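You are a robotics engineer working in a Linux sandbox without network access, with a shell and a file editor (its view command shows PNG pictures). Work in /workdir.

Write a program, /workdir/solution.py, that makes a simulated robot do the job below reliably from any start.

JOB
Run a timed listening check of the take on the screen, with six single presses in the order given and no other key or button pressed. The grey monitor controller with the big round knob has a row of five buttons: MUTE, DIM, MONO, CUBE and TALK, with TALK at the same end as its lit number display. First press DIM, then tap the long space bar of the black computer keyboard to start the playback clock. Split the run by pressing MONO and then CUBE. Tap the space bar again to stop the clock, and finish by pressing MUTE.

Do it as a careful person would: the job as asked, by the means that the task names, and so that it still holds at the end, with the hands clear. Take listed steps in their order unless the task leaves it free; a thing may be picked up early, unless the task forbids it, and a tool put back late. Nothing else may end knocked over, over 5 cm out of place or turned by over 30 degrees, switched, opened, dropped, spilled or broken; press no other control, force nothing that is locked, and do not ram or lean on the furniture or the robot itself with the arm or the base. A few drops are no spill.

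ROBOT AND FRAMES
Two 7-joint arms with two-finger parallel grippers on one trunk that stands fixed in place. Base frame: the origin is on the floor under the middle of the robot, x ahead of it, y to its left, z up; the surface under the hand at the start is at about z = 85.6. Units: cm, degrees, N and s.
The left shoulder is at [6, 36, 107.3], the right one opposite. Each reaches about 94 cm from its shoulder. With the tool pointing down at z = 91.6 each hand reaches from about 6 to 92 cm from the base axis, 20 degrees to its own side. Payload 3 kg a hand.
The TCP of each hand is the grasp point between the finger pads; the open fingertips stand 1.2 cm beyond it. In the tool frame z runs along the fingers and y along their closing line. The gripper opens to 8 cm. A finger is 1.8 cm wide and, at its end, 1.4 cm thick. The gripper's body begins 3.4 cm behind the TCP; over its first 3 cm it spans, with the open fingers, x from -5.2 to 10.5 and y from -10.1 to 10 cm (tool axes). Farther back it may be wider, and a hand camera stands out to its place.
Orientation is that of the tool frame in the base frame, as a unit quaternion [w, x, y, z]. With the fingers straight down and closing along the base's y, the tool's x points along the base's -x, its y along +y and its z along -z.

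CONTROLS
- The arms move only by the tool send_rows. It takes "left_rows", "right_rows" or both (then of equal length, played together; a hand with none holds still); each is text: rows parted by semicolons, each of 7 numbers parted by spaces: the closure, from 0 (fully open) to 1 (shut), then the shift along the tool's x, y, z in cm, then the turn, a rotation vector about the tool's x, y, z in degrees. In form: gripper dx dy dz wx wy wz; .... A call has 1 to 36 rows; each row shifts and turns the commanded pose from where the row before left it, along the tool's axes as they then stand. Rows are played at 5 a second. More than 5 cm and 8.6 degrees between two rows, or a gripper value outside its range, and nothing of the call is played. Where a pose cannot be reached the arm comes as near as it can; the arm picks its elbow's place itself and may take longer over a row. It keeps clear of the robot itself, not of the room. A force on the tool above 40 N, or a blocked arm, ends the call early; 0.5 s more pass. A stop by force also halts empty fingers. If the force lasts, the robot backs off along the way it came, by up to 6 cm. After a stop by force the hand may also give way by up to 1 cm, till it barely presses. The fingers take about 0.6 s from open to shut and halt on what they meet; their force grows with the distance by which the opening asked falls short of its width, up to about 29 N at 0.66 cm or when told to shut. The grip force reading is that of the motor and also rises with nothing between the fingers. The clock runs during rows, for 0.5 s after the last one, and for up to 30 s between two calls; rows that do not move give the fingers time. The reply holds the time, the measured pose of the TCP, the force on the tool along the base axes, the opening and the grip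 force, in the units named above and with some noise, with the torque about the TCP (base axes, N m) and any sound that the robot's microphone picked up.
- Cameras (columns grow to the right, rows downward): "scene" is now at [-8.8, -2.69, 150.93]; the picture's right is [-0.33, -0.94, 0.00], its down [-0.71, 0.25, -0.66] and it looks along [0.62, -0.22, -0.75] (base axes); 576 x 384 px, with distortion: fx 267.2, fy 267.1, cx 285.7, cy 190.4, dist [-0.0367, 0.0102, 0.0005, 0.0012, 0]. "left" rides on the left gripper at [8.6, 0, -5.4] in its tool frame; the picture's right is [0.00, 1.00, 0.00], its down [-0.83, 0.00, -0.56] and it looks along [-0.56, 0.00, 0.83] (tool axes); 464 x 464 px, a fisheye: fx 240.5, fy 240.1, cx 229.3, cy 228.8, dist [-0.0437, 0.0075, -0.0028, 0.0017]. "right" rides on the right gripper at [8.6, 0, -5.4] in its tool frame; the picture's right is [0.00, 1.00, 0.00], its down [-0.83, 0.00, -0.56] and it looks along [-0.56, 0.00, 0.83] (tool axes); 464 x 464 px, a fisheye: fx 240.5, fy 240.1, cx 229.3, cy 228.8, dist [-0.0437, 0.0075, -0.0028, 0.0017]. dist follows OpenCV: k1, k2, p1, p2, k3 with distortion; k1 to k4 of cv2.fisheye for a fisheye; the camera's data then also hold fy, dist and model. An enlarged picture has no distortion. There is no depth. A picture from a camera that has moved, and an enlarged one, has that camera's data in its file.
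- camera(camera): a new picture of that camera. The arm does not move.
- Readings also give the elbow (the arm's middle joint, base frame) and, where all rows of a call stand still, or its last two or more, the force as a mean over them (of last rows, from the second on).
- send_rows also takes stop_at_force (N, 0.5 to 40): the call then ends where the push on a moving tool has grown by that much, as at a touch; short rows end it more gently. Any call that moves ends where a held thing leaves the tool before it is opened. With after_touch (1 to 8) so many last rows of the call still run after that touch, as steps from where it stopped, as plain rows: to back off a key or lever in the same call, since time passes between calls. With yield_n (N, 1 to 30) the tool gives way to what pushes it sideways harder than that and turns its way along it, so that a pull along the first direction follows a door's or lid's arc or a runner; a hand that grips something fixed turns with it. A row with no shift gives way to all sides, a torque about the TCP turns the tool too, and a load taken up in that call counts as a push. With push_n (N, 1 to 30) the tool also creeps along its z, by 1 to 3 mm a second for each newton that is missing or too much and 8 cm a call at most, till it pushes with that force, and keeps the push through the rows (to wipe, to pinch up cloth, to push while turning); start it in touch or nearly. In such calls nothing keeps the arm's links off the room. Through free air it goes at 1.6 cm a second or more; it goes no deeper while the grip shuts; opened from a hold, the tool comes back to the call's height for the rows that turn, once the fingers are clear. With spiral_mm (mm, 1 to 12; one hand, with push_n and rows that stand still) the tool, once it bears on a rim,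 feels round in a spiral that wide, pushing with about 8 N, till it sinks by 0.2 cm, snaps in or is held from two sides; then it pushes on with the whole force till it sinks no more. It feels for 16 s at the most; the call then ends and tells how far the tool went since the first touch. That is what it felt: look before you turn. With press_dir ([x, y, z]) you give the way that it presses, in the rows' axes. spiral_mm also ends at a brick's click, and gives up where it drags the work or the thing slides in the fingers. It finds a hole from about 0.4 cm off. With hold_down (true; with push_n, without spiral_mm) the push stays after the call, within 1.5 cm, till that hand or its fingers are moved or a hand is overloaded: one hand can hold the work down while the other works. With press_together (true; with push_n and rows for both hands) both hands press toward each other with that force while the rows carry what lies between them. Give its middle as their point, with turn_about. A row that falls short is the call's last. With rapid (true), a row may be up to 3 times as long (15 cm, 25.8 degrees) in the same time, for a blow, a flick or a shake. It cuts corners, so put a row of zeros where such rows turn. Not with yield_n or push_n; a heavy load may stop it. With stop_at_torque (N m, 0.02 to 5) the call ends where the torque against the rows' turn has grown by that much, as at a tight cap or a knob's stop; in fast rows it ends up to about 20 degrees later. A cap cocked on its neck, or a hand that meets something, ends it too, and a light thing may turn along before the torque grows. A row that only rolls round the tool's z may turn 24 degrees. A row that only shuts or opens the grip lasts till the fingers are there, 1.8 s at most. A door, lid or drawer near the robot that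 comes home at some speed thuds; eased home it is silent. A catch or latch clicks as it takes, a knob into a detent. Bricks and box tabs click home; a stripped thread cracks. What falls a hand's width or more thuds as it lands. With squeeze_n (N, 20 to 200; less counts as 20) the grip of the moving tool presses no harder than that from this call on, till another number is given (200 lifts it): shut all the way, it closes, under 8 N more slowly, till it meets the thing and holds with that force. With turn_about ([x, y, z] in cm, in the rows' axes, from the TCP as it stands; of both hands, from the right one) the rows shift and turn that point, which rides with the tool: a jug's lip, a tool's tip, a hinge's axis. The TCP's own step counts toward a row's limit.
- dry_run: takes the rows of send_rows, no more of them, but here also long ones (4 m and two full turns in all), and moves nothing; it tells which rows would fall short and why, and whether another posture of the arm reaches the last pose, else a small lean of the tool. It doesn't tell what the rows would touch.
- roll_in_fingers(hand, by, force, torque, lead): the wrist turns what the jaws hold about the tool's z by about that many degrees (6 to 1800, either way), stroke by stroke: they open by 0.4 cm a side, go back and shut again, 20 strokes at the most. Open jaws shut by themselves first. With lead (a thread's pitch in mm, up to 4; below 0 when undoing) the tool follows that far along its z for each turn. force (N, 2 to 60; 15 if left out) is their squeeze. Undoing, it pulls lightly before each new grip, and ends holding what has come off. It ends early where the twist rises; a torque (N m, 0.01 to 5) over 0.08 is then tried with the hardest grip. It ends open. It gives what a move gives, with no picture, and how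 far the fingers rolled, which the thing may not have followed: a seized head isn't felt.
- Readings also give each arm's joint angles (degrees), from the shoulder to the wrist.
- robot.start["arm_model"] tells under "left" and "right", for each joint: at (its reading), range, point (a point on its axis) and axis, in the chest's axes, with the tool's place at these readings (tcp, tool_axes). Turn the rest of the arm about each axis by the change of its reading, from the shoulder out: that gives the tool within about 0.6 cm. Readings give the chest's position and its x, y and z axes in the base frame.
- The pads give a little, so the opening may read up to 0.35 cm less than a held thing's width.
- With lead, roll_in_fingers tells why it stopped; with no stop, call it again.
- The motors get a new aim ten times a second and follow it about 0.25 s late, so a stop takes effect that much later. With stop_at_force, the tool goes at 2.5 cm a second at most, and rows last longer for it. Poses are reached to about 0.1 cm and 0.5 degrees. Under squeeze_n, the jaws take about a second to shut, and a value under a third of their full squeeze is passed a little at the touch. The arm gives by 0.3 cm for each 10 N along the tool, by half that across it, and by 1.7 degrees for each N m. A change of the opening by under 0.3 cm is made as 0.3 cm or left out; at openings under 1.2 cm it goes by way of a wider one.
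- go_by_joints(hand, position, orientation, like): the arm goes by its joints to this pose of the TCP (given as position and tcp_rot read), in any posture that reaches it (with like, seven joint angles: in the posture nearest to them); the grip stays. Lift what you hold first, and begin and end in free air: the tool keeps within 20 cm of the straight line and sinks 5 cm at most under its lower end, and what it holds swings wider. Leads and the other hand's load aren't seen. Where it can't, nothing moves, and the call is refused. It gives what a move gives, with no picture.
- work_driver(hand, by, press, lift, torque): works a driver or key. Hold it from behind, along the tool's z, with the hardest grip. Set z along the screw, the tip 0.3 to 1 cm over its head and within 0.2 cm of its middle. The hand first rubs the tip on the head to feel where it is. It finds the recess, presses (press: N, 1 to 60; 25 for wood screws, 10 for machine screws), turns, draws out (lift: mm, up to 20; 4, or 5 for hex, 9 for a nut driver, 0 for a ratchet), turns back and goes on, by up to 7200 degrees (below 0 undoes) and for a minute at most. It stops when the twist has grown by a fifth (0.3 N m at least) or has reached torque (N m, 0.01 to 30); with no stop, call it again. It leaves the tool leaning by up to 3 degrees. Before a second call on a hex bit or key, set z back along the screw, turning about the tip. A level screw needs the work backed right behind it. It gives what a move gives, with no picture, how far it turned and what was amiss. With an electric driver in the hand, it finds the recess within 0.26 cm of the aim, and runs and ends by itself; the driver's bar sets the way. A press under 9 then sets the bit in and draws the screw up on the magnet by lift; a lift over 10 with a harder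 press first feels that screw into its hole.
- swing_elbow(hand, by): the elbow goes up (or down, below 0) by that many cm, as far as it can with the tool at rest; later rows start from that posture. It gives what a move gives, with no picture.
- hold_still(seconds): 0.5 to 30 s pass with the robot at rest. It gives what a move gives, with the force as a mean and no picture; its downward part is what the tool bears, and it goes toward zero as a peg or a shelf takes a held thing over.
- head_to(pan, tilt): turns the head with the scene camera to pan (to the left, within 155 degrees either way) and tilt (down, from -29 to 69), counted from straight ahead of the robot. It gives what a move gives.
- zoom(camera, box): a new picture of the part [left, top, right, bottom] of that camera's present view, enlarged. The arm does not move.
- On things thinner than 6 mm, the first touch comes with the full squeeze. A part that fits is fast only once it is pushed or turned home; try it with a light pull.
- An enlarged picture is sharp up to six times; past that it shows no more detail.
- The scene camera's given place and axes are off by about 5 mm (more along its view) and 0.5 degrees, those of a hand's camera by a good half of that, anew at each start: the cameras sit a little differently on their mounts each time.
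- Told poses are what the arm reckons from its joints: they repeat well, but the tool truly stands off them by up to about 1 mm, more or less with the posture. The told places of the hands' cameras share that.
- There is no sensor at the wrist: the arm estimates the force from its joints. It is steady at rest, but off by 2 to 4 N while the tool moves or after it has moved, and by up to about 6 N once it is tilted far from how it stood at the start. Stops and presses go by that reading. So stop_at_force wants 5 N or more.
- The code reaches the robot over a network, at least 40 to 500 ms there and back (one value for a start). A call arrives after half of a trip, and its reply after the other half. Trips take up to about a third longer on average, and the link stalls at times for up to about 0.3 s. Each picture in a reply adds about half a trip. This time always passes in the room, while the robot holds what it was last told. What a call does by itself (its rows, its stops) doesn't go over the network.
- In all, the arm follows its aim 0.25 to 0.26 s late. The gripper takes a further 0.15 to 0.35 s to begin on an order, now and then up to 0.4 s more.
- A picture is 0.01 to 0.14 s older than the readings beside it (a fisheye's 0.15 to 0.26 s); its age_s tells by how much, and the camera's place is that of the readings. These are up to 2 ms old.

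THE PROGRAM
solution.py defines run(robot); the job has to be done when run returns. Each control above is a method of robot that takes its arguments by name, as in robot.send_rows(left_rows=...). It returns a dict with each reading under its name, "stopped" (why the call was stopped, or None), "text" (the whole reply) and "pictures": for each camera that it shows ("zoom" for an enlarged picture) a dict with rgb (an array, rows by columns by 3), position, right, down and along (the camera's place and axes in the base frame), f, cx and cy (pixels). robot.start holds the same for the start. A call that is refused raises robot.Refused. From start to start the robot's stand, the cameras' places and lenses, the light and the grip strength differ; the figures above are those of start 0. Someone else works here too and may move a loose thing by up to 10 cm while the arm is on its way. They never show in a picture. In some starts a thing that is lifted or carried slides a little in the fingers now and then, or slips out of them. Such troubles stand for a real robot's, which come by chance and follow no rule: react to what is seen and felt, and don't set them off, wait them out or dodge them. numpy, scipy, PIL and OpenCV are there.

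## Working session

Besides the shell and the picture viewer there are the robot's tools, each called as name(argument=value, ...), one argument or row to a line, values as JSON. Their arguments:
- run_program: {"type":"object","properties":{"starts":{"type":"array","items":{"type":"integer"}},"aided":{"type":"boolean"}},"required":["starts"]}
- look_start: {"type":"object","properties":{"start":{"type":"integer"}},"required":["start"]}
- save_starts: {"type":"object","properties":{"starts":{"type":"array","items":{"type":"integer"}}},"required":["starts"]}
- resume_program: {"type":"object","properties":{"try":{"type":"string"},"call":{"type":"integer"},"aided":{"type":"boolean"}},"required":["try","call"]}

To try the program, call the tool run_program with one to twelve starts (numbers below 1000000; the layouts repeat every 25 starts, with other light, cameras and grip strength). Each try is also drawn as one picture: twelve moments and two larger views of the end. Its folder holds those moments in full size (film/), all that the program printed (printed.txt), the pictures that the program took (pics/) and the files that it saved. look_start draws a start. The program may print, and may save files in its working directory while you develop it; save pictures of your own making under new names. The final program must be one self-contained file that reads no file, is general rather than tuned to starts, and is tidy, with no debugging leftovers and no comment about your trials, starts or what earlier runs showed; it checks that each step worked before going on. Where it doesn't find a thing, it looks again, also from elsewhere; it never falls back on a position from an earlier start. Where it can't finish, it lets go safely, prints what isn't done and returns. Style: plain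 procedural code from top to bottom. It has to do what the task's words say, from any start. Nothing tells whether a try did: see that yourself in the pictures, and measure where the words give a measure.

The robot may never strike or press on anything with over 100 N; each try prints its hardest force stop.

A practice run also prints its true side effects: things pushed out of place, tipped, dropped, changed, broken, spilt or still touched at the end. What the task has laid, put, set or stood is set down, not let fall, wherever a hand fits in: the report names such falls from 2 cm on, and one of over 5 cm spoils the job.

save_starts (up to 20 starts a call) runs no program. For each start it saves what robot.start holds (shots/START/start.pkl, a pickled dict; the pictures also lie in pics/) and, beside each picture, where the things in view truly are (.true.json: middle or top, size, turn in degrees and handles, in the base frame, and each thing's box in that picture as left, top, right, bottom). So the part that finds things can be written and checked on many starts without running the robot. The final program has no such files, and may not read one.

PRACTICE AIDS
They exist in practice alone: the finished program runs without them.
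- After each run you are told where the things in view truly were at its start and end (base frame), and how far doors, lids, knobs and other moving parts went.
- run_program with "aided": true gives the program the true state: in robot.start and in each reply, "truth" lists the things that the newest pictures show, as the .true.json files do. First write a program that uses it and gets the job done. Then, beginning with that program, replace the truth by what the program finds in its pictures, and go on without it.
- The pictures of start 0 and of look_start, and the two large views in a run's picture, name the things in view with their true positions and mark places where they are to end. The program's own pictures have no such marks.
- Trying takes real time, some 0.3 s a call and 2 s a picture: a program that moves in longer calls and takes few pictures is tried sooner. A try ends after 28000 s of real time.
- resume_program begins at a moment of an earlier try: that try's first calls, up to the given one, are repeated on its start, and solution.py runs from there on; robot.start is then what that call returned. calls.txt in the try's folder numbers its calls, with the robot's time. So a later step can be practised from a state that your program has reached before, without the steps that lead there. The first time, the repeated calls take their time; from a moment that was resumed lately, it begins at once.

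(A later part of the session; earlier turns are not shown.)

View /workdir/runs/030_start3/odd.png

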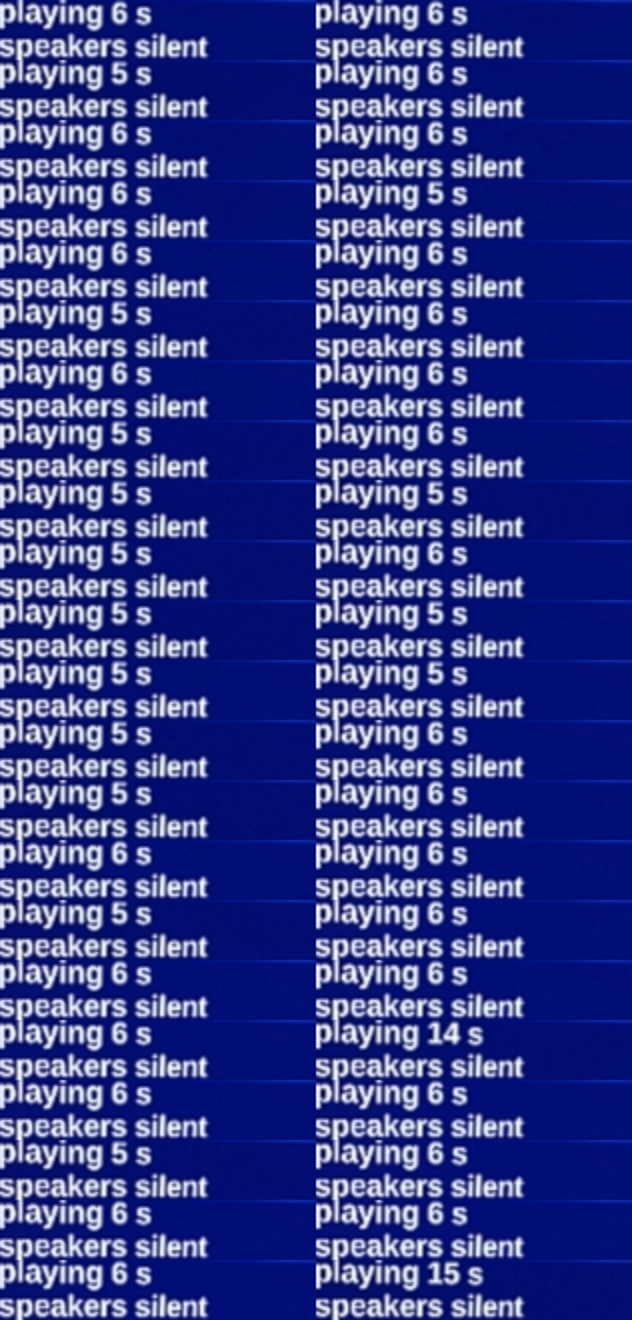

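```bash
cd /workdir && cat main.py
```

```text
"""Timed listening check: DIM, space bar, MONO, CUBE, space bar, MUTE, all with the right hand."""
import cv2
import numpy as np
from scipy.optimize import least_squares
from scipy.spatial.distance import cdist
from scipy.spatial.transform import Rotation

PRESSES = ['DIM', 'space bar', 'MONO', 'CUBE', 'space bar', 'MUTE']
BUTTONS = ['MUTE', 'DIM', 'MONO', 'CUBE', 'TALK']

DESK_Z = 85.6
UP = np.array([0., 0., 1.])
PARKED = {'left': (38, 48, 116), 'right': (40, -35, 118)}
GRIP = 0.65
FINGER_THICKNESS = 1.4
FINGERTIP = 1.2
LOOK_HEIGHT = 12
HOVER = 2.5
CREEP_FROM = 0.3
CREEP_TO = 0.55
CREEP_STEP = 0.04
PER_CM = 24

# Each device is described in its own axes: x away from its user, y to the user's left.
#   sketch: patches (middle, half size, colour) seen from above, within half size `extent`
#   marks:  where the middle of its marks lies: the five lamps, or the legends beside the bar
#   views:  hand attitudes (yaw, lean) to measure from; the last one is also for pressing
CONTROLLER = {
    'name': 'monitor controller', 'height': 4.0, 'slope': 10.4, 'extent': (11, 11),
    'sketch': [((-0.5, 0), (9, 8), (70, 55, 55)),
               ((2.5, 0), (2.2, 6.2), (12, 12, 20)),
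               ((3.3, 0), (1.7, 1.7), (85, 115, 200))],
    'marks': (-3.3, 0, 0), 'radius': 8.5,
    'views': [(0, 0), (0, 25), (0, -25), (90, 25), (90, 0)]}
KEYBOARD = {
    'name': 'keyboard', 'height': 2.0, 'slope': 0, 'extent': (9.5, 24),
    'sketch': [((0, 0), (7, 21.5), (15, 13, 22))],
    'marks': (-4.0, 7.5, 0), 'radius': 12.5,
    'views': [(0, 18), (0, -18), (0, 0)]}
DESK_COLOUR = (115, 95, 70)
LAMP_ROW_LENGTH = 9.6
BUTTON_FROM_LAMP = (-1.5, 0, 0.04)
DISPLAY_BEHIND_LAMP = 4.7

state = {}


class Unfinished(Exception):
    pass


# ---------------------------------------------------------------- moving

def turn(axes, degrees):
    return Rotation.from_euler(axes, degrees, degrees=True).as_matrix()


def pointing_down(yaw, lean=0):
    return turn('ZX', [yaw, lean]) @ np.diag([-1., 1., -1.])


def pose(reply, hand='right'):
    w, x, y, z = reply[hand + '_tcp_rot']
    return np.array(reply[hand + '_position'], float), Rotation.from_quat([x, y, z, w]).as_matrix()


def send(robot, steps, hand='right'):
    """Play steps of (shift, turn) and tell whether a click was heard."""
    rows = '; '.join(' '.join('%.2f' % value for value in (GRIP, *step)) for step in steps)
    state['reply'] = robot.send_rows(**{hand + '_rows': rows})
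    return 'click' in (state['reply'].get('heard') or '')


def move(robot, goal, attitude, hand='right', stride=4.0):
    """Go straight to a pose and come to rest there."""
    position, rotation = pose(state['reply'], hand)
    shift = goal - position
    twist = Rotation.from_matrix(rotation.T @ attitude).as_rotvec()
    count = int(max(np.linalg.norm(shift) / stride, np.degrees(np.linalg.norm(twist)) / 8)) + 1
    steps = []
    for i in range(count):
        axes = rotation @ Rotation.from_rotvec(twist * i / count).as_matrix()
        steps.append([*(shift @ axes / count), *np.degrees(twist / count)])
    clicked = send(robot, steps + [np.zeros(6)], hand)
    if state['reply']['stopped']:
        raise Unfinished('the %s arm was stopped: %s' % (hand, state['reply']['stopped']))
    return clicked


def park(robot, hand):
    move(robot, np.array(PARKED[hand], float), pointing_down(0), hand)


# ---------------------------------------------------------------- cameras

def camera_axes(camera):
    return np.array([camera['right'], camera['down'], camera['along']], float)


def project(camera, points):
    local = (np.reshape(points, (-1, 3)) - camera['position']) @ camera_axes(camera).T
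    xy = local[:, :2] / np.maximum(local[:, 2:], 1e-3)
    r = np.maximum(np.linalg.norm(xy, axis=1, keepdims=True), 1e-9)
    k = camera.get('dist')
    if camera.get('model') == 'fisheye':
        angle = np.arctan(r)
        xy *= angle / r * (1 + k[0] * angle**2 + k[1] * angle**4 + k[2] * angle**6 + k[3] * angle**8)
    elif k is not None:
        xy *= 1 + k[0] * r**2 + k[1] * r**4
    return xy * [camera['f'], camera.get('fy', camera['f'])] + [camera['cx'], camera['cy']]


def remounted(camera, mount_error):
    """The hand camera with a mounting error (shift in cm, turn in degrees, in its own axes) put right."""
    axes = camera_axes(camera)
    right, down, along = Rotation.from_rotvec(np.radians(mount_error[3:])).as_matrix().T @ axes
    return dict(camera, position=camera['position'] + mount_error[:3] @ axes, right=right, down=down, along=along)


def close_up(robot, point, radius):
    """An enlarged picture from the right hand's camera of what lies within a radius of a point."""
    first = robot.start['pictures']['right']
    (was_at, was_turned), (position, rotation) = pose(robot.start), pose(state['reply'])
    carry = rotation @ was_turned.T
    camera = dict(first, **{axis: carry @ first[axis] for axis in ('right', 'down', 'along')})
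    camera['position'] = position + carry @ (first['position'] - was_at)
    camera = remounted(camera, state['mount_error'])
    middle = project(camera, point)[0]
    half = camera['f'] * np.arctan2(radius, np.linalg.norm(point - camera['position']))
    box = np.clip(np.round([*(middle - half), *(middle + half)]), 0, len(first['rgb']) - 1)
    return robot.zoom(camera='right', box=[int(edge) for edge in box])['pictures']['zoom']


def flat_view(picture, origin, axes, half, per_cm):
    """The picture laid on a plane: rows run along its first axis, columns along its second."""
    a, b = (np.arange(-round(h * per_cm), round(h * per_cm) + 1) / per_cm for h in half)
    points = origin + a[:, None, None] * axes[:, 0] + b[None, :, None] * axes[:, 1]
    pixels = project(picture, points).reshape(len(a), len(b), 2).astype(np.float32)
    return cv2.remap(picture['rgb'].astype(np.float32), pixels, None, cv2.INTER_LINEAR,
                     borderMode=cv2.BORDER_REPLICATE)


def triangulate(sightings, mount_error):
    """Where the marks are that several pictures show, and by how much each ray misses its mark."""
    eyes, across = [], []
    for picture, pixels in sightings:
        camera = remounted(picture, mount_error)
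        rays = np.c_[(pixels - [camera['cx'], camera['cy']]) / camera['f'], np.ones(len(pixels))]
        rays = rays @ camera_axes(camera) / np.linalg.norm(rays, axis=1, keepdims=True)
        eyes.append(camera['position'])
        across.append(np.eye(3) - rays[:, :, None] * rays[:, None, :])
    eyes, across = np.array(eyes)[:, None, :, None], np.array(across)
    points = np.linalg.solve(across.sum(0), (across @ eyes).sum(0))
    return points[..., 0], (across @ (points - eyes)).ravel()


def fit_mount_error(sightings):
    """The likeliest mounting error with which the rays meet in a lamp row of the right length."""
    def misfit(error):
        lamps, misses = triangulate(sightings, error)
        stretch = np.linalg.norm(lamps[0] - lamps[-1]) - LAMP_ROW_LENGTH
        return np.r_[misses / 0.05, stretch / 0.02, error / [0.25, 0.25, 0.5, 0.4, 0.4, 0.4]]

    return least_squares(misfit, np.zeros(6)).x


# ---------------------------------------------------------------- finding the devices

def match_sketch(picture, device):
    """Where on the desk the picture looks most like the device: score, middle and yaw."""
    def tones(rgb):
        logs = np.log(rgb + 15)
        return 3 * logs - 2 * logs.mean(2, keepdims=True)

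    per_cm, reach = 2, 75
    rows, columns = (round(h * per_cm) for h in device['extent'])
    grid = np.stack(np.mgrid[-rows:rows + 1, -columns:columns + 1], -1) / per_cm
    sketch = np.full((*grid.shape[:2], 3), DESK_COLOUR, np.float32)
    for middle, half, colour in device['sketch']:
        sketch[(abs(grid - middle) <= half).all(-1)] = colour
    origin = np.array([50, 0, DESK_Z + device['height']])
    desk = tones(flat_view(picture, origin, np.eye(3), (reach, reach), per_cm))
    matches = []
    for yaw in range(-60, 61, 5):
        spin = cv2.getRotationMatrix2D((reach * per_cm, reach * per_cm), -yaw, 1)
        view = cv2.warpAffine(desk, spin, desk.shape[:2], borderMode=cv2.BORDER_REPLICATE)
        scores = cv2.matchTemplate(view, tones(sketch), cv2.TM_CCOEFF_NORMED)
        corner = np.unravel_index(scores.argmax(), scores.shape)
        offset = np.add(corner, (rows, columns)) / per_cm - reach
        matches.append((scores.max(), origin + turn('z', yaw)[:, :2] @ offset, yaw))
    return max(matches, key=lambda match: match[0])


def find_on_desk(robot, device):
    """Rough middle and yaw of the device's marks, from the head's camera."""
    park(robot, 'right')
    for pan, tilt in [(-5, 48), (-30, 45), (25, 45), (0, 62), (0, 35)]:
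        robot.head_to(pan=pan, tilt=tilt)
        score, middle, yaw = match_sketch(robot.camera(camera='scene')['pictures']['scene'], device)
        if score > 0.57:
            return middle + turn('z', yaw) @ device['marks'], yaw
    raise Unfinished('the %s was not found on the desk' % device['name'])


def peaks(response, floor, radius):
    """Places (cm from the middle of a flat view) and heights of the response's separate peaks."""
    n = round(radius * PER_CM)
    highest = cv2.dilate(response, np.ones((2 * n + 1, 2 * n + 1), np.uint8))
    inner = np.zeros(response.shape, bool)
    inner[n:-n, n:-n] = True
    grid = np.stack(np.mgrid[-n:n + 1, -n:n + 1], -1)
    places, heights = [], []
    for i, j in np.argwhere(inner & (response == highest) & (response > floor)):
        weight = np.maximum(response[i - n:i + n + 1, j - n:j + n + 1] - response[i, j] / 2, 0)
        places.append((i, j) + np.tensordot(weight, grid, 2) / weight.sum())
        heights.append(response[i, j])
    return (np.reshape(places, (-1, 2)) - (np.array(response.shape) - 1) / 2) / PER_CM, np.array(heights)


def pairs_across(places, shortest, longest):
    """Pairs of places (left one first) that lie side by side at such a distance."""
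    span = places[:, None] - places[None, :]
    length = np.linalg.norm(span, axis=2)
    return np.argwhere((length > shortest) & (length < longest) & (span[..., 1] > 0.95 * length))


def find_lamps(view):
    """The five evenly spaced lamps behind the buttons, from left to right, or None."""
    light = cv2.GaussianBlur(np.log(view[..., 1] + 15), (0, 0), 0.05 * PER_CM)
    distance = np.hypot(*np.mgrid[-PER_CM // 2:PER_CM // 2 + 1, -PER_CM // 2:PER_CM // 2 + 1]) / PER_CM
    ring = ((distance > 0.36) & (distance < 0.48)).astype(np.uint8)
    places, heights = peaks(light - cv2.dilate(light, ring), 0.06, 0.3)
    rows = []
    for left, right in pairs_across(places, 0.88 * LAMP_ROW_LENGTH, 1.12 * LAMP_ROW_LENGTH):
        gaps = cdist(np.linspace(places[left], places[right], len(BUTTONS)), places)
        if gaps.min(1).max() < 0.12:
            rows.append(gaps.argmin(1))
    return places[max(rows, key=lambda row: heights[row].sum())] if rows else None


def find_bar_ends(view):
    """The two legends on either side of the long blank key in front of the letters, or None."""
    light = np.log(view.mean(2) + 15)
    strokes = cv2.morphologyEx(light, cv2.MORPH_TOPHAT, np.ones((PER_CM // 2 + 1,) * 2, np.uint8))
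    print_density = cv2.GaussianBlur(np.maximum(strokes - 0.35, 0), (0, 0), 0.22 * PER_CM)
    places, heights = peaks(print_density, 0.02, 0.6)
    bars = []
    for left, right in pairs_across(places, 12, 16.5):
        middle = (places[left] + places[right]) / 2
        half = np.linalg.norm(places[left] - middle)
        side = (places[left] - middle) / half
        behind, beside = (places - middle) @ [side[1], -side[0]], abs((places - middle) @ side)
        on_bar = (behind > -2.2) & (behind < 1.0) & (beside < half - 1)
        letters = (behind > 1.5) & (behind < 2.8) & (beside < half)
        neighbours = (abs(behind) < 0.4) & (abs(beside - half - 2.3) < 0.6)
        strength = min(heights[left], heights[right])
        if letters.sum() >= 5 and neighbours.sum() >= 2 and not (heights[on_bar] > 0.5 * strength).any():
            bars.append((strength, places[[left, right]]))
    return max(bars, key=lambda bar: bar[0])[1] if bars else None


def device_axes(device, yaw):
    return turn('ZY', [yaw, -device['slope']])


def middle_and_yaw(marks):
    side = marks[0] - marks[-1]
    side *= np.sign(side[1])
    return marks.mean(0), np.degrees(np.arctan2(-side[0], side[1]))


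def sight_marks(robot, device, middle, yaw, view):
    """Look at the device from one attitude: the picture, and the marks on their expected plane or None."""
    axes = device_axes(device, yaw)
    target = middle + 2 * axes[:, 0]
    attitude = pointing_down(yaw + view[0], view[1])
    move(robot, target - LOOK_HEIGHT * attitude[:, 2], attitude)
    picture = close_up(robot, target, device['radius'])
    flat = flat_view(remounted(picture, state['mount_error']), middle, axes, (6, device['radius'] + 3), PER_CM)
    places = find_lamps(flat) if device is CONTROLLER else find_bar_ends(flat)
    return picture, None if places is None else middle + places @ axes[:, :2].T


def display_side(pictures, lamps):
    """Above zero if the lit blue-green digits are behind the first lamp, below zero if behind the last."""
    axes = device_axes(CONTROLLER, middle_and_yaw(lamps)[1])
    leads = []
    for picture in pictures:
        first, last = (flat_view(remounted(picture, state['mount_error']), lamp + DISPLAY_BEHIND_LAMP * axes[:, 0],
                                 axes, (0.8, 0.9), PER_CM) for lamp in lamps[[0, -1]])
        leads.append(np.percentile(first[..., 1] - first[..., 0], 95) - np.percentile(last[..., 1] - last[..., 0], 95))
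    return np.median(leads)


def measure(robot, device):
    """Find the device and triangulate its marks, or None. The lamps also calibrate the hand's camera."""
    middle, yaw = find_on_desk(robot, device)
    sightings = []
    for view in device['views']:
        picture, marks = sight_marks(robot, device, middle, yaw, view)
        if marks is not None:
            sightings.append((picture, project(remounted(picture, state['mount_error']), marks)))
            middle, yaw = middle_and_yaw(marks)
    if len(sightings) < len(device['views']) - 1:
        return None
    mount_error = fit_mount_error(sightings) if device is CONTROLLER else state['mount_error']
    marks, misses = triangulate(sightings, mount_error)
    if abs(misses).max() > 0.2:
        return None
    if device is CONTROLLER:
        state['mount_error'] = mount_error
        side = display_side([picture for picture, _ in sightings], marks)
        if abs(side) < 6:
            return None
        state['buttons'] = BUTTONS if side < 0 else BUTTONS[::-1]
    return marks


def go_over(robot, device):
    """Bring the hand over the device and return its marks as they are now, measuring anew if it has moved."""
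    known = state.get(device['name'])
    for _ in range(5):
        if known is None:
            known = measure(robot, device)
        if known is not None:
            _, marks = sight_marks(robot, device, *middle_and_yaw(known), device['views'][-1])
            if marks is not None and abs(marks - known).max() < 0.3:
                state[device['name']] = known
                return marks
        known = None
    raise Unfinished('the %s could not be measured' % device['name'])


# ---------------------------------------------------------------- reading lamps and screen

def lamp_is_lit(robot, lamp):
    """A lit lamp has a halo: the panel is brighter right beside it than a little farther off."""
    picture = remounted(close_up(robot, lamp, 0.6), state['mount_error'])
    view = flat_view(picture, lamp, np.eye(3), (0.7, 0.7), 100)
    red, green = view[..., 0], cv2.GaussianBlur(view[..., 1], (0, 0), 1.5)
    middle = np.unravel_index(cv2.GaussianBlur(green[45:-45, 45:-45], (0, 0), 6).argmax(), green[45:-45, 45:-45].shape)
    middle = tuple(np.add(middle, 45))
    _, blobs = cv2.connectedComponents((green > 0.6 * np.median(green) + 0.4 * green[middle]).astype(np.uint8))
    distance = cv2.distanceTransform((blobs != blobs[middle]).astype(np.uint8), cv2.DIST_L2, 3)
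    near, far = red[(distance > 2) & (distance < 6)], red[(distance > 15) & (distance < 22)]
    return far.size > 0 and np.median(near) > 1.12 * np.median(far)


def find_screen(robot):
    """A head pose that shows the whole blue screen, and the picture of its status lines."""
    for pan, tilt in [(-10, 10), (20, 10), (-40, 10), (-10, -10), (-10, 25)]:
        robot.head_to(pan=pan, tilt=tilt)
        rgb = robot.camera(camera='scene')['pictures']['scene']['rgb']
        blue = (rgb[..., 2] > 60) & (rgb[..., 2] > 1.8 * rgb[..., :2].max(2))
        blue = cv2.morphologyEx(blue.astype(np.uint8), cv2.MORPH_CLOSE, np.ones((7, 7), np.uint8))
        for x, y, w, h, area in cv2.connectedComponentsWithStats(blue)[2][1:]:
            if area > 4000 and x > 0 and y > 0 and x + w < rgb.shape[1] and y + h < rgb.shape[0]:
                return pan, tilt, rgb[y + h // 12:y + h // 3, x + w // 6:x + w - w // 20, 0]
    raise Unfinished('the screen was not found')


def clock_runs(robot):
    """Whether the status lines differ from those that the screen showed before the first tap."""
    if 'screen' not in state:
        state['screen'] = find_screen(robot)
    pan, tilt, at_rest = state['screen']
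    robot.head_to(pan=pan, tilt=tilt)
    red = robot.camera(camera='scene')['pictures']['scene']['rgb'][..., 0]
    return cv2.matchTemplate(red, at_rest, cv2.TM_CCOEFF_NORMED).max() < 0.72


# ---------------------------------------------------------------- pressing

def hover_over(robot, name):
    """Hold the hand just over a key. Returns the pose at which it would touch, and the key's lamp."""
    if name in BUTTONS:
        # The hand stands across the row, so that the outer edge of one finger meets the button.
        lamps = go_over(robot, CONTROLLER)
        lamp, yaw = lamps[state['buttons'].index(name)], middle_and_yaw(lamps)[1]
        attitude = pointing_down(yaw + CONTROLLER['views'][-1][0])
        edge = (0, -state['reply']['right_grip_width'] / 2 - FINGER_THICKNESS, FINGERTIP)
        touch = lamp + turn('z', yaw) @ BUTTON_FROM_LAMP - attitude @ edge
    else:
        # Both fingertips meet the bar, a little in front of its middle to keep off the letters.
        middle, yaw = middle_and_yaw(go_over(robot, KEYBOARD))
        lamp, attitude = None, pointing_down(yaw)
        touch = middle + turn('z', yaw) @ (-0.45, 0, FINGERTIP)
    move(robot, touch + HOVER * UP, attitude)
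    return touch, attitude, lamp


def stroke(robot, touch, attitude):
    """Sink in small steps until the key clicks, then lift at once so that it acts only one time."""
    clicked = move(robot, touch + CREEP_FROM * UP, attitude, stride=0.6)
    free_force = state['reply']['right_wrist_force'][2]
    for _ in range(30):
        reply = state['reply']
        depth = touch[2] - reply['right_position'][2]
        if clicked or reply['stopped'] or depth > CREEP_TO or reply['right_wrist_force'][2] > free_force + 12:
            break
        clicked = send(robot, [(0, 0, CREEP_STEP, 0, 0, 0)])
    return move(robot, touch + HOVER * UP, attitude) or clicked


def switched_on(robot, lamp):
    return clock_runs(robot) if lamp is None else lamp_is_lit(robot, lamp)


def press_once(robot, name):
    """Press a key and see that its lamp, or the screen, has changed. Only a key that never acted is tried again."""
    touch, attitude, lamp = hover_over(robot, name)
    before = switched_on(robot, lamp)
    for _ in range(3):
        clicked = stroke(robot, touch, attitude)
        if switched_on(robot, lamp) != before:
            return
        touch, attitude, lamp = hover_over(robot, name)
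        if switched_on(robot, lamp) != before:
            return
        if clicked:
            raise Unfinished('%s clicked, but nothing was seen to change' % name)
    raise Unfinished('%s did not respond' % name)


def run(robot):
    state.clear()
    state.update(reply=robot.start, mount_error=np.zeros(6))
    done = 0
    try:
        park(robot, 'left')
        for name in PRESSES:
            press_once(robot, name)
            done += 1
        print('Pressed in order: %s.' % ', '.join(PRESSES))
    except (Unfinished, robot.Refused) as trouble:
        print('Stopped because %s. Not done: %s.' % (trouble, ', '.join(PRESSES[done:])))
    send(robot, [(0, 0, -3, 0, 0, 0)] * 5)
```

```bash
cd /workdir && ls && cat dev_big.py && cat an.py && cat dev.py
```

```text
an.py
an2.py
bias.py
body.py
collect.py
dbg_dim.png
dbg_kb1.png
dbg_probe.png
dev.py
dev_big.py
dev_clock.py
dev_moved.py
dev_probe.py
dev_probe2.py
dev_rep.py
dev_silent.py
dev_step.py
dev_tap.py
exp.py
kbdbg.py
lib.py
main.py
main_tilt.py
main_v1.py
margins.py
mont.py
ov.py
pics
plotprobe.py
runs
shots
showlog.py
solution.py
start0
t1.py
t2.py
t3.py
t4.py
t5.py
t6.py
t7.py
t8.py
var.py

import pickle
def run(robot):
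    state.clear()
    state.update(reply=robot.start, mount_error=np.zeros(6))
    park(robot, 'left')
    rng = np.random.default_rng(int(robot.start['left_position'][0] * 100))
    data = []
    for name in ['DIM', 'MONO', 'CUBE', 'MUTE']:
        lamps = go_over(robot, CONTROLLER)
        lamp, yaw = lamps[state['buttons'].index(name)], middle_and_yaw(lamps)[1]
        top = lamp + turn('z', yaw) @ BUTTON_FROM_LAMP
        n = -device_axes(CONTROLLER, yaw)[:, 2]
        now = lambda: [t['now'] for t in state['reply']['truth'] if t['name'] == name.lower() + ' button'][0]
        w = state['reply']['right_grip_width'] / 2
        C = np.array([[x, -y, 1.2] for x in (-.9, .9) for y in (w, w + 1.4)])
        look = pointing_down(yaw + 90)
        def lit():
            move(robot, top - look @ (0, -w - 1.4, 1.2) + HOVER * UP, look)
            return lamp_is_lit(robot, lamp)
        was = lit()
        for label, a, b, size in GEOMS:
            R0 = pointing_down(yaw + 90) @ turn('xy', [a, b])
            d = C @ (R0.T @ n)
            tip = C[d > d.max() - 0.03].mean(0)
            zero = None
            for batch in range(BATCHES):
                traces = []
                move(robot, top - R0 @ tip + 0.8 * UP, R0)
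                for rep in range(7):
                    R = R0 @ turn('x', rng.uniform(-1, 1))
                    off = rng.uniform(-1, 1, 3) * [.12, .15, .05]
                    h = 0.3 if zero is None else 0.2 - zero + rng.uniform(0, size - 0.1)
                    tr = []
                    click = move(robot, top + off - R @ tip + h * UP, R, stride=0.6)
                    for k in range(9):
                        p, Q = pose(state['reply'])
                        tr.append((float((p + Q @ tip - top) @ n), now(), click))
                        if click: break
                        click = send(robot, [(*(-size * UP @ R), 0, 0, 0)])
                    if zero is None: zero = tr[-1][0] - tr[-1][1]
                    late = send(robot, [(*(1.25 * UP @ R), 0, 0, 0)])
                    traces.append((tr, late))
                on = lit()
                data.append((label, name, on != was, traces))
                was = on
        pickle.dump(data, open('big.pkl', 'wb'))
    send(robot, [(0, 0, -3, 0, 0, 0)] * 5)
    print({g[0]: sum(not d[2] for d in data if d[0] == g[0]) for g in GEOMS}, 'of', 28 * BATCHES)
BATCHES = 8
GEOMS = [('edge 10', 0, 0, .1), ('edge 10 by 2', 0, 0, .2), ('flat', 10.4, 0, .1), ('edge 4', 6.4, 0, .1),
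         ('corner 10/10', 0, 10, .1), ('side edge 10', 10.4, 10, .1)]
import pickle,glob,sys,numpy as np
from scipy.optimize import minimize
D=[d for f in glob.glob(sys.argv[1]) for d in pickle.load(open(f,'rb'))]
def fit(batches,key):
    keys=sorted({key(t) for b in batches for t in b[3]},key=str)
    X=np.zeros((len(batches),len(keys))); y=np.array([not b[2] for b in batches])
    for i,b in enumerate(batches):
        for t in b[3]: X[i,keys.index(key(t))]+=1
    def nll(p):
        odd=np.clip((1-np.exp(X@np.log(1-2*p)))/2,1e-9,1)
        return -(y*np.log(odd)+(~y)*np.log(1-odd)).sum()
    r=minimize(nll,np.full(len(keys),.01),bounds=[(1e-5,.49)]*len(keys))
    print('  '+' | '.join('%s n=%d %.1f%%'%(k,n,100*p) for k,n,p in zip(keys,X.sum(0),r.x)))
def last(t): return round(t[0][-1][1]*100)
def prev(t): return round(t[0][-2][1]*100) if len(t[0])>1 else -1
def b(v,edges): return '%02d'%max(e for e in edges if e<=v)
if __name__=='__main__':
  for name,sel in(('0.1 steps',lambda d:'by 2' not in d[0]),('0.2 steps',lambda d:'by 2' in d[0])):
    B=[d for d in D if sel(d)]
    print(name,len(B),'unclicked',sum(not t[0][-1][2] for d in B for t in d[3]),'late',sum(t[1] for d in B for t in d[3]))
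    print(' by final depth'); fit(B,lambda t:b(last(t),[0,4,7,9,11,13,15,18,20]))
    print(' by prev depth'); fit(B,lambda t:b(prev(t),[-1,0,1,3,5,7]))
    print(' both'); fit(B,lambda t:('free' if prev(t)<=0 else 'touch',b(last(t),[0,7,10,13,17])))

# ---- development only
import pickle, sys
LOG = []
plain_run = run
def run(robot):
    class P:
        def __getattr__(self, name):
            f = getattr(robot, name)
            if name not in ('zoom', 'camera', 'send_rows'):
                return f
            def g(**kw):
                r = f(**kw)
                fr = sys._getframe(1); names = []; loc = {}
                while fr:
                    names.append(fr.f_code.co_name)
                    for k in ('device', 'middle', 'yaw', 'view', 'lamp', 'touch', 'name'):
                        if k in fr.f_locals and fr.f_code.co_name not in ('close_up',):
                            loc.setdefault(k, fr.f_locals[k])
                    fr = fr.f_back
                if name == 'send_rows':
                    if r.get('heard') or r['stopped']:
                        print(loc.get('name'), r['time_s'], r.get('heard'), r['stopped'], (r['right_position'] - loc['touch']).round(2) if 'touch' in loc else '', end=' | ')
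                    return r
                tag = names[1] if names[0] == 'close_up' else names[0]
                if tag == 'sight_marks':
                    tag = 'kb' if loc['device'] is KEYBOARD else 'ctl'
                LOG.append(dict(loc, tag=tag, pic=list(r['pictures'].values())[0], err=state['mount_error'], t=state['reply']['time_s']))
                return r
            return g
    try:
        plain_run(P())
    finally:
        print({k: state[k].mean(0).round(2).tolist() for k in ('keyboard', 'monitor controller') if k in state})
        pickle.dump(dict(log=LOG, state={k: v for k, v in state.items() if k != 'reply'}), open('log.pkl', 'wb'))
```

```bash
cd /workdir && python - <<'E'
s=open('dev_big.py').read()
s=s[:s.index('BATCHES = 8')]+'''BATCHES = 8
GEOMS = [('e10 .2', 0, 0, .2), ('e10 .3', 0, 0, .3), ('e10 .4', 0, 0, .4), ('e4 .2', 6.4, 0, .2), ('e4 .3', 6.4, 0, .3)]
'''
open('dev_big2.py','w').write(s)
E
cat main.py dev_big2.py > solution.py; cat dev_tap.py; nproc
```

```text
import pickle
def run(robot):
    state.clear()
    state.update(reply=robot.start, mount_error=np.zeros(6))
    park(robot, 'left')
    rng = np.random.default_rng(int(robot.start['left_position'][0] * 100))
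    data = []
    Z = lambda d: (0, 0, d, 0, 0, 0)
    for name, protocols, batches in PLAN:
        touch, attitude, lamp = hover_over(robot, name)
        key = name.lower() + ' button' if name in BUTTONS else 'Space key'
        now = lambda: ([t['now'] for t in state['reply']['truth'] if t['name'] == key] + [-1])[0]
        was = switched_on(robot, lamp)
        for label, shape, inc, start in protocols:
            first = None
            for batch in range(batches):
                traces = []
                for rep in range(7):
                    off = rng.uniform(-1, 1, 3) * [.12, .15, .05]
                    R = attitude @ turn('x', rng.uniform(-1, 1) * (name in BUTTONS))
                    L = start - 0.1 if first is None else round(first - 0.1 - inc * rng.uniform(0.5, 1.5), 2)
                    tr = []
                    if shape == 'creep':
                        move(robot, touch + off + (start - L) * UP, R, stride=0.6)
                    else:
                        move(robot, touch + off + start * UP, R, stride=1.2)
                    for k in range(12):
                        if shape == 'hold':
                            click = send(robot, [Z(L)]); d = now(); late = send(robot, [Z(-L)])
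                        elif shape == 'creep':
                            L += inc; click = send(robot, [Z(inc)]); d = now(); late = click and send(robot, [Z(-1.25)]); L -= inc
                        else:
                            click = send(robot, [Z(L)] + [Z(0)] * shape + [Z(-L)]); d = 0; late = False
                        tr.append((L + off[2] * -1, d, click, late, state['reply'].get('heard'), state['reply']['stopped']))
                        if click or late or state['reply']['stopped']: break
                        L = round(L + inc, 2)
                    if first is None: first = L
                    traces.append(tr)
                move(robot, touch + HOVER * UP, attitude)
                on = switched_on(robot, lamp)
                data.append((('bar ' if lamp is None else 'btn ') + label, name, on != was, traces))
                was = on
        pickle.dump(data, open('big.pkl', 'wb'))
    send(robot, [(0, 0, -3, 0, 0, 0)] * 5)
    print({g: '%d/%d' % (sum(not d[2] for d in data if d[0] == g), 7 * sum(d[0] == g for d in data)) for g in dict.fromkeys(d[0] for d in data)})
BTN = [('hold', 'hold', .1, .3), ('tap', 0, .1, .4), ('dwell', 1, .1, .4), ('tap25', 0, .25, .4)]
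BAR = [('creep', 'creep', .1, .3), ('tap', 0, .1, .4), ('tap25', 0, .25, .4)]
PLAN = [('DIM', BTN, 8), ('MONO', BTN, 8), ('space bar', BAR, 32), ('CUBE', BTN, 8), ('MUTE', BTN, 8)]
2
```

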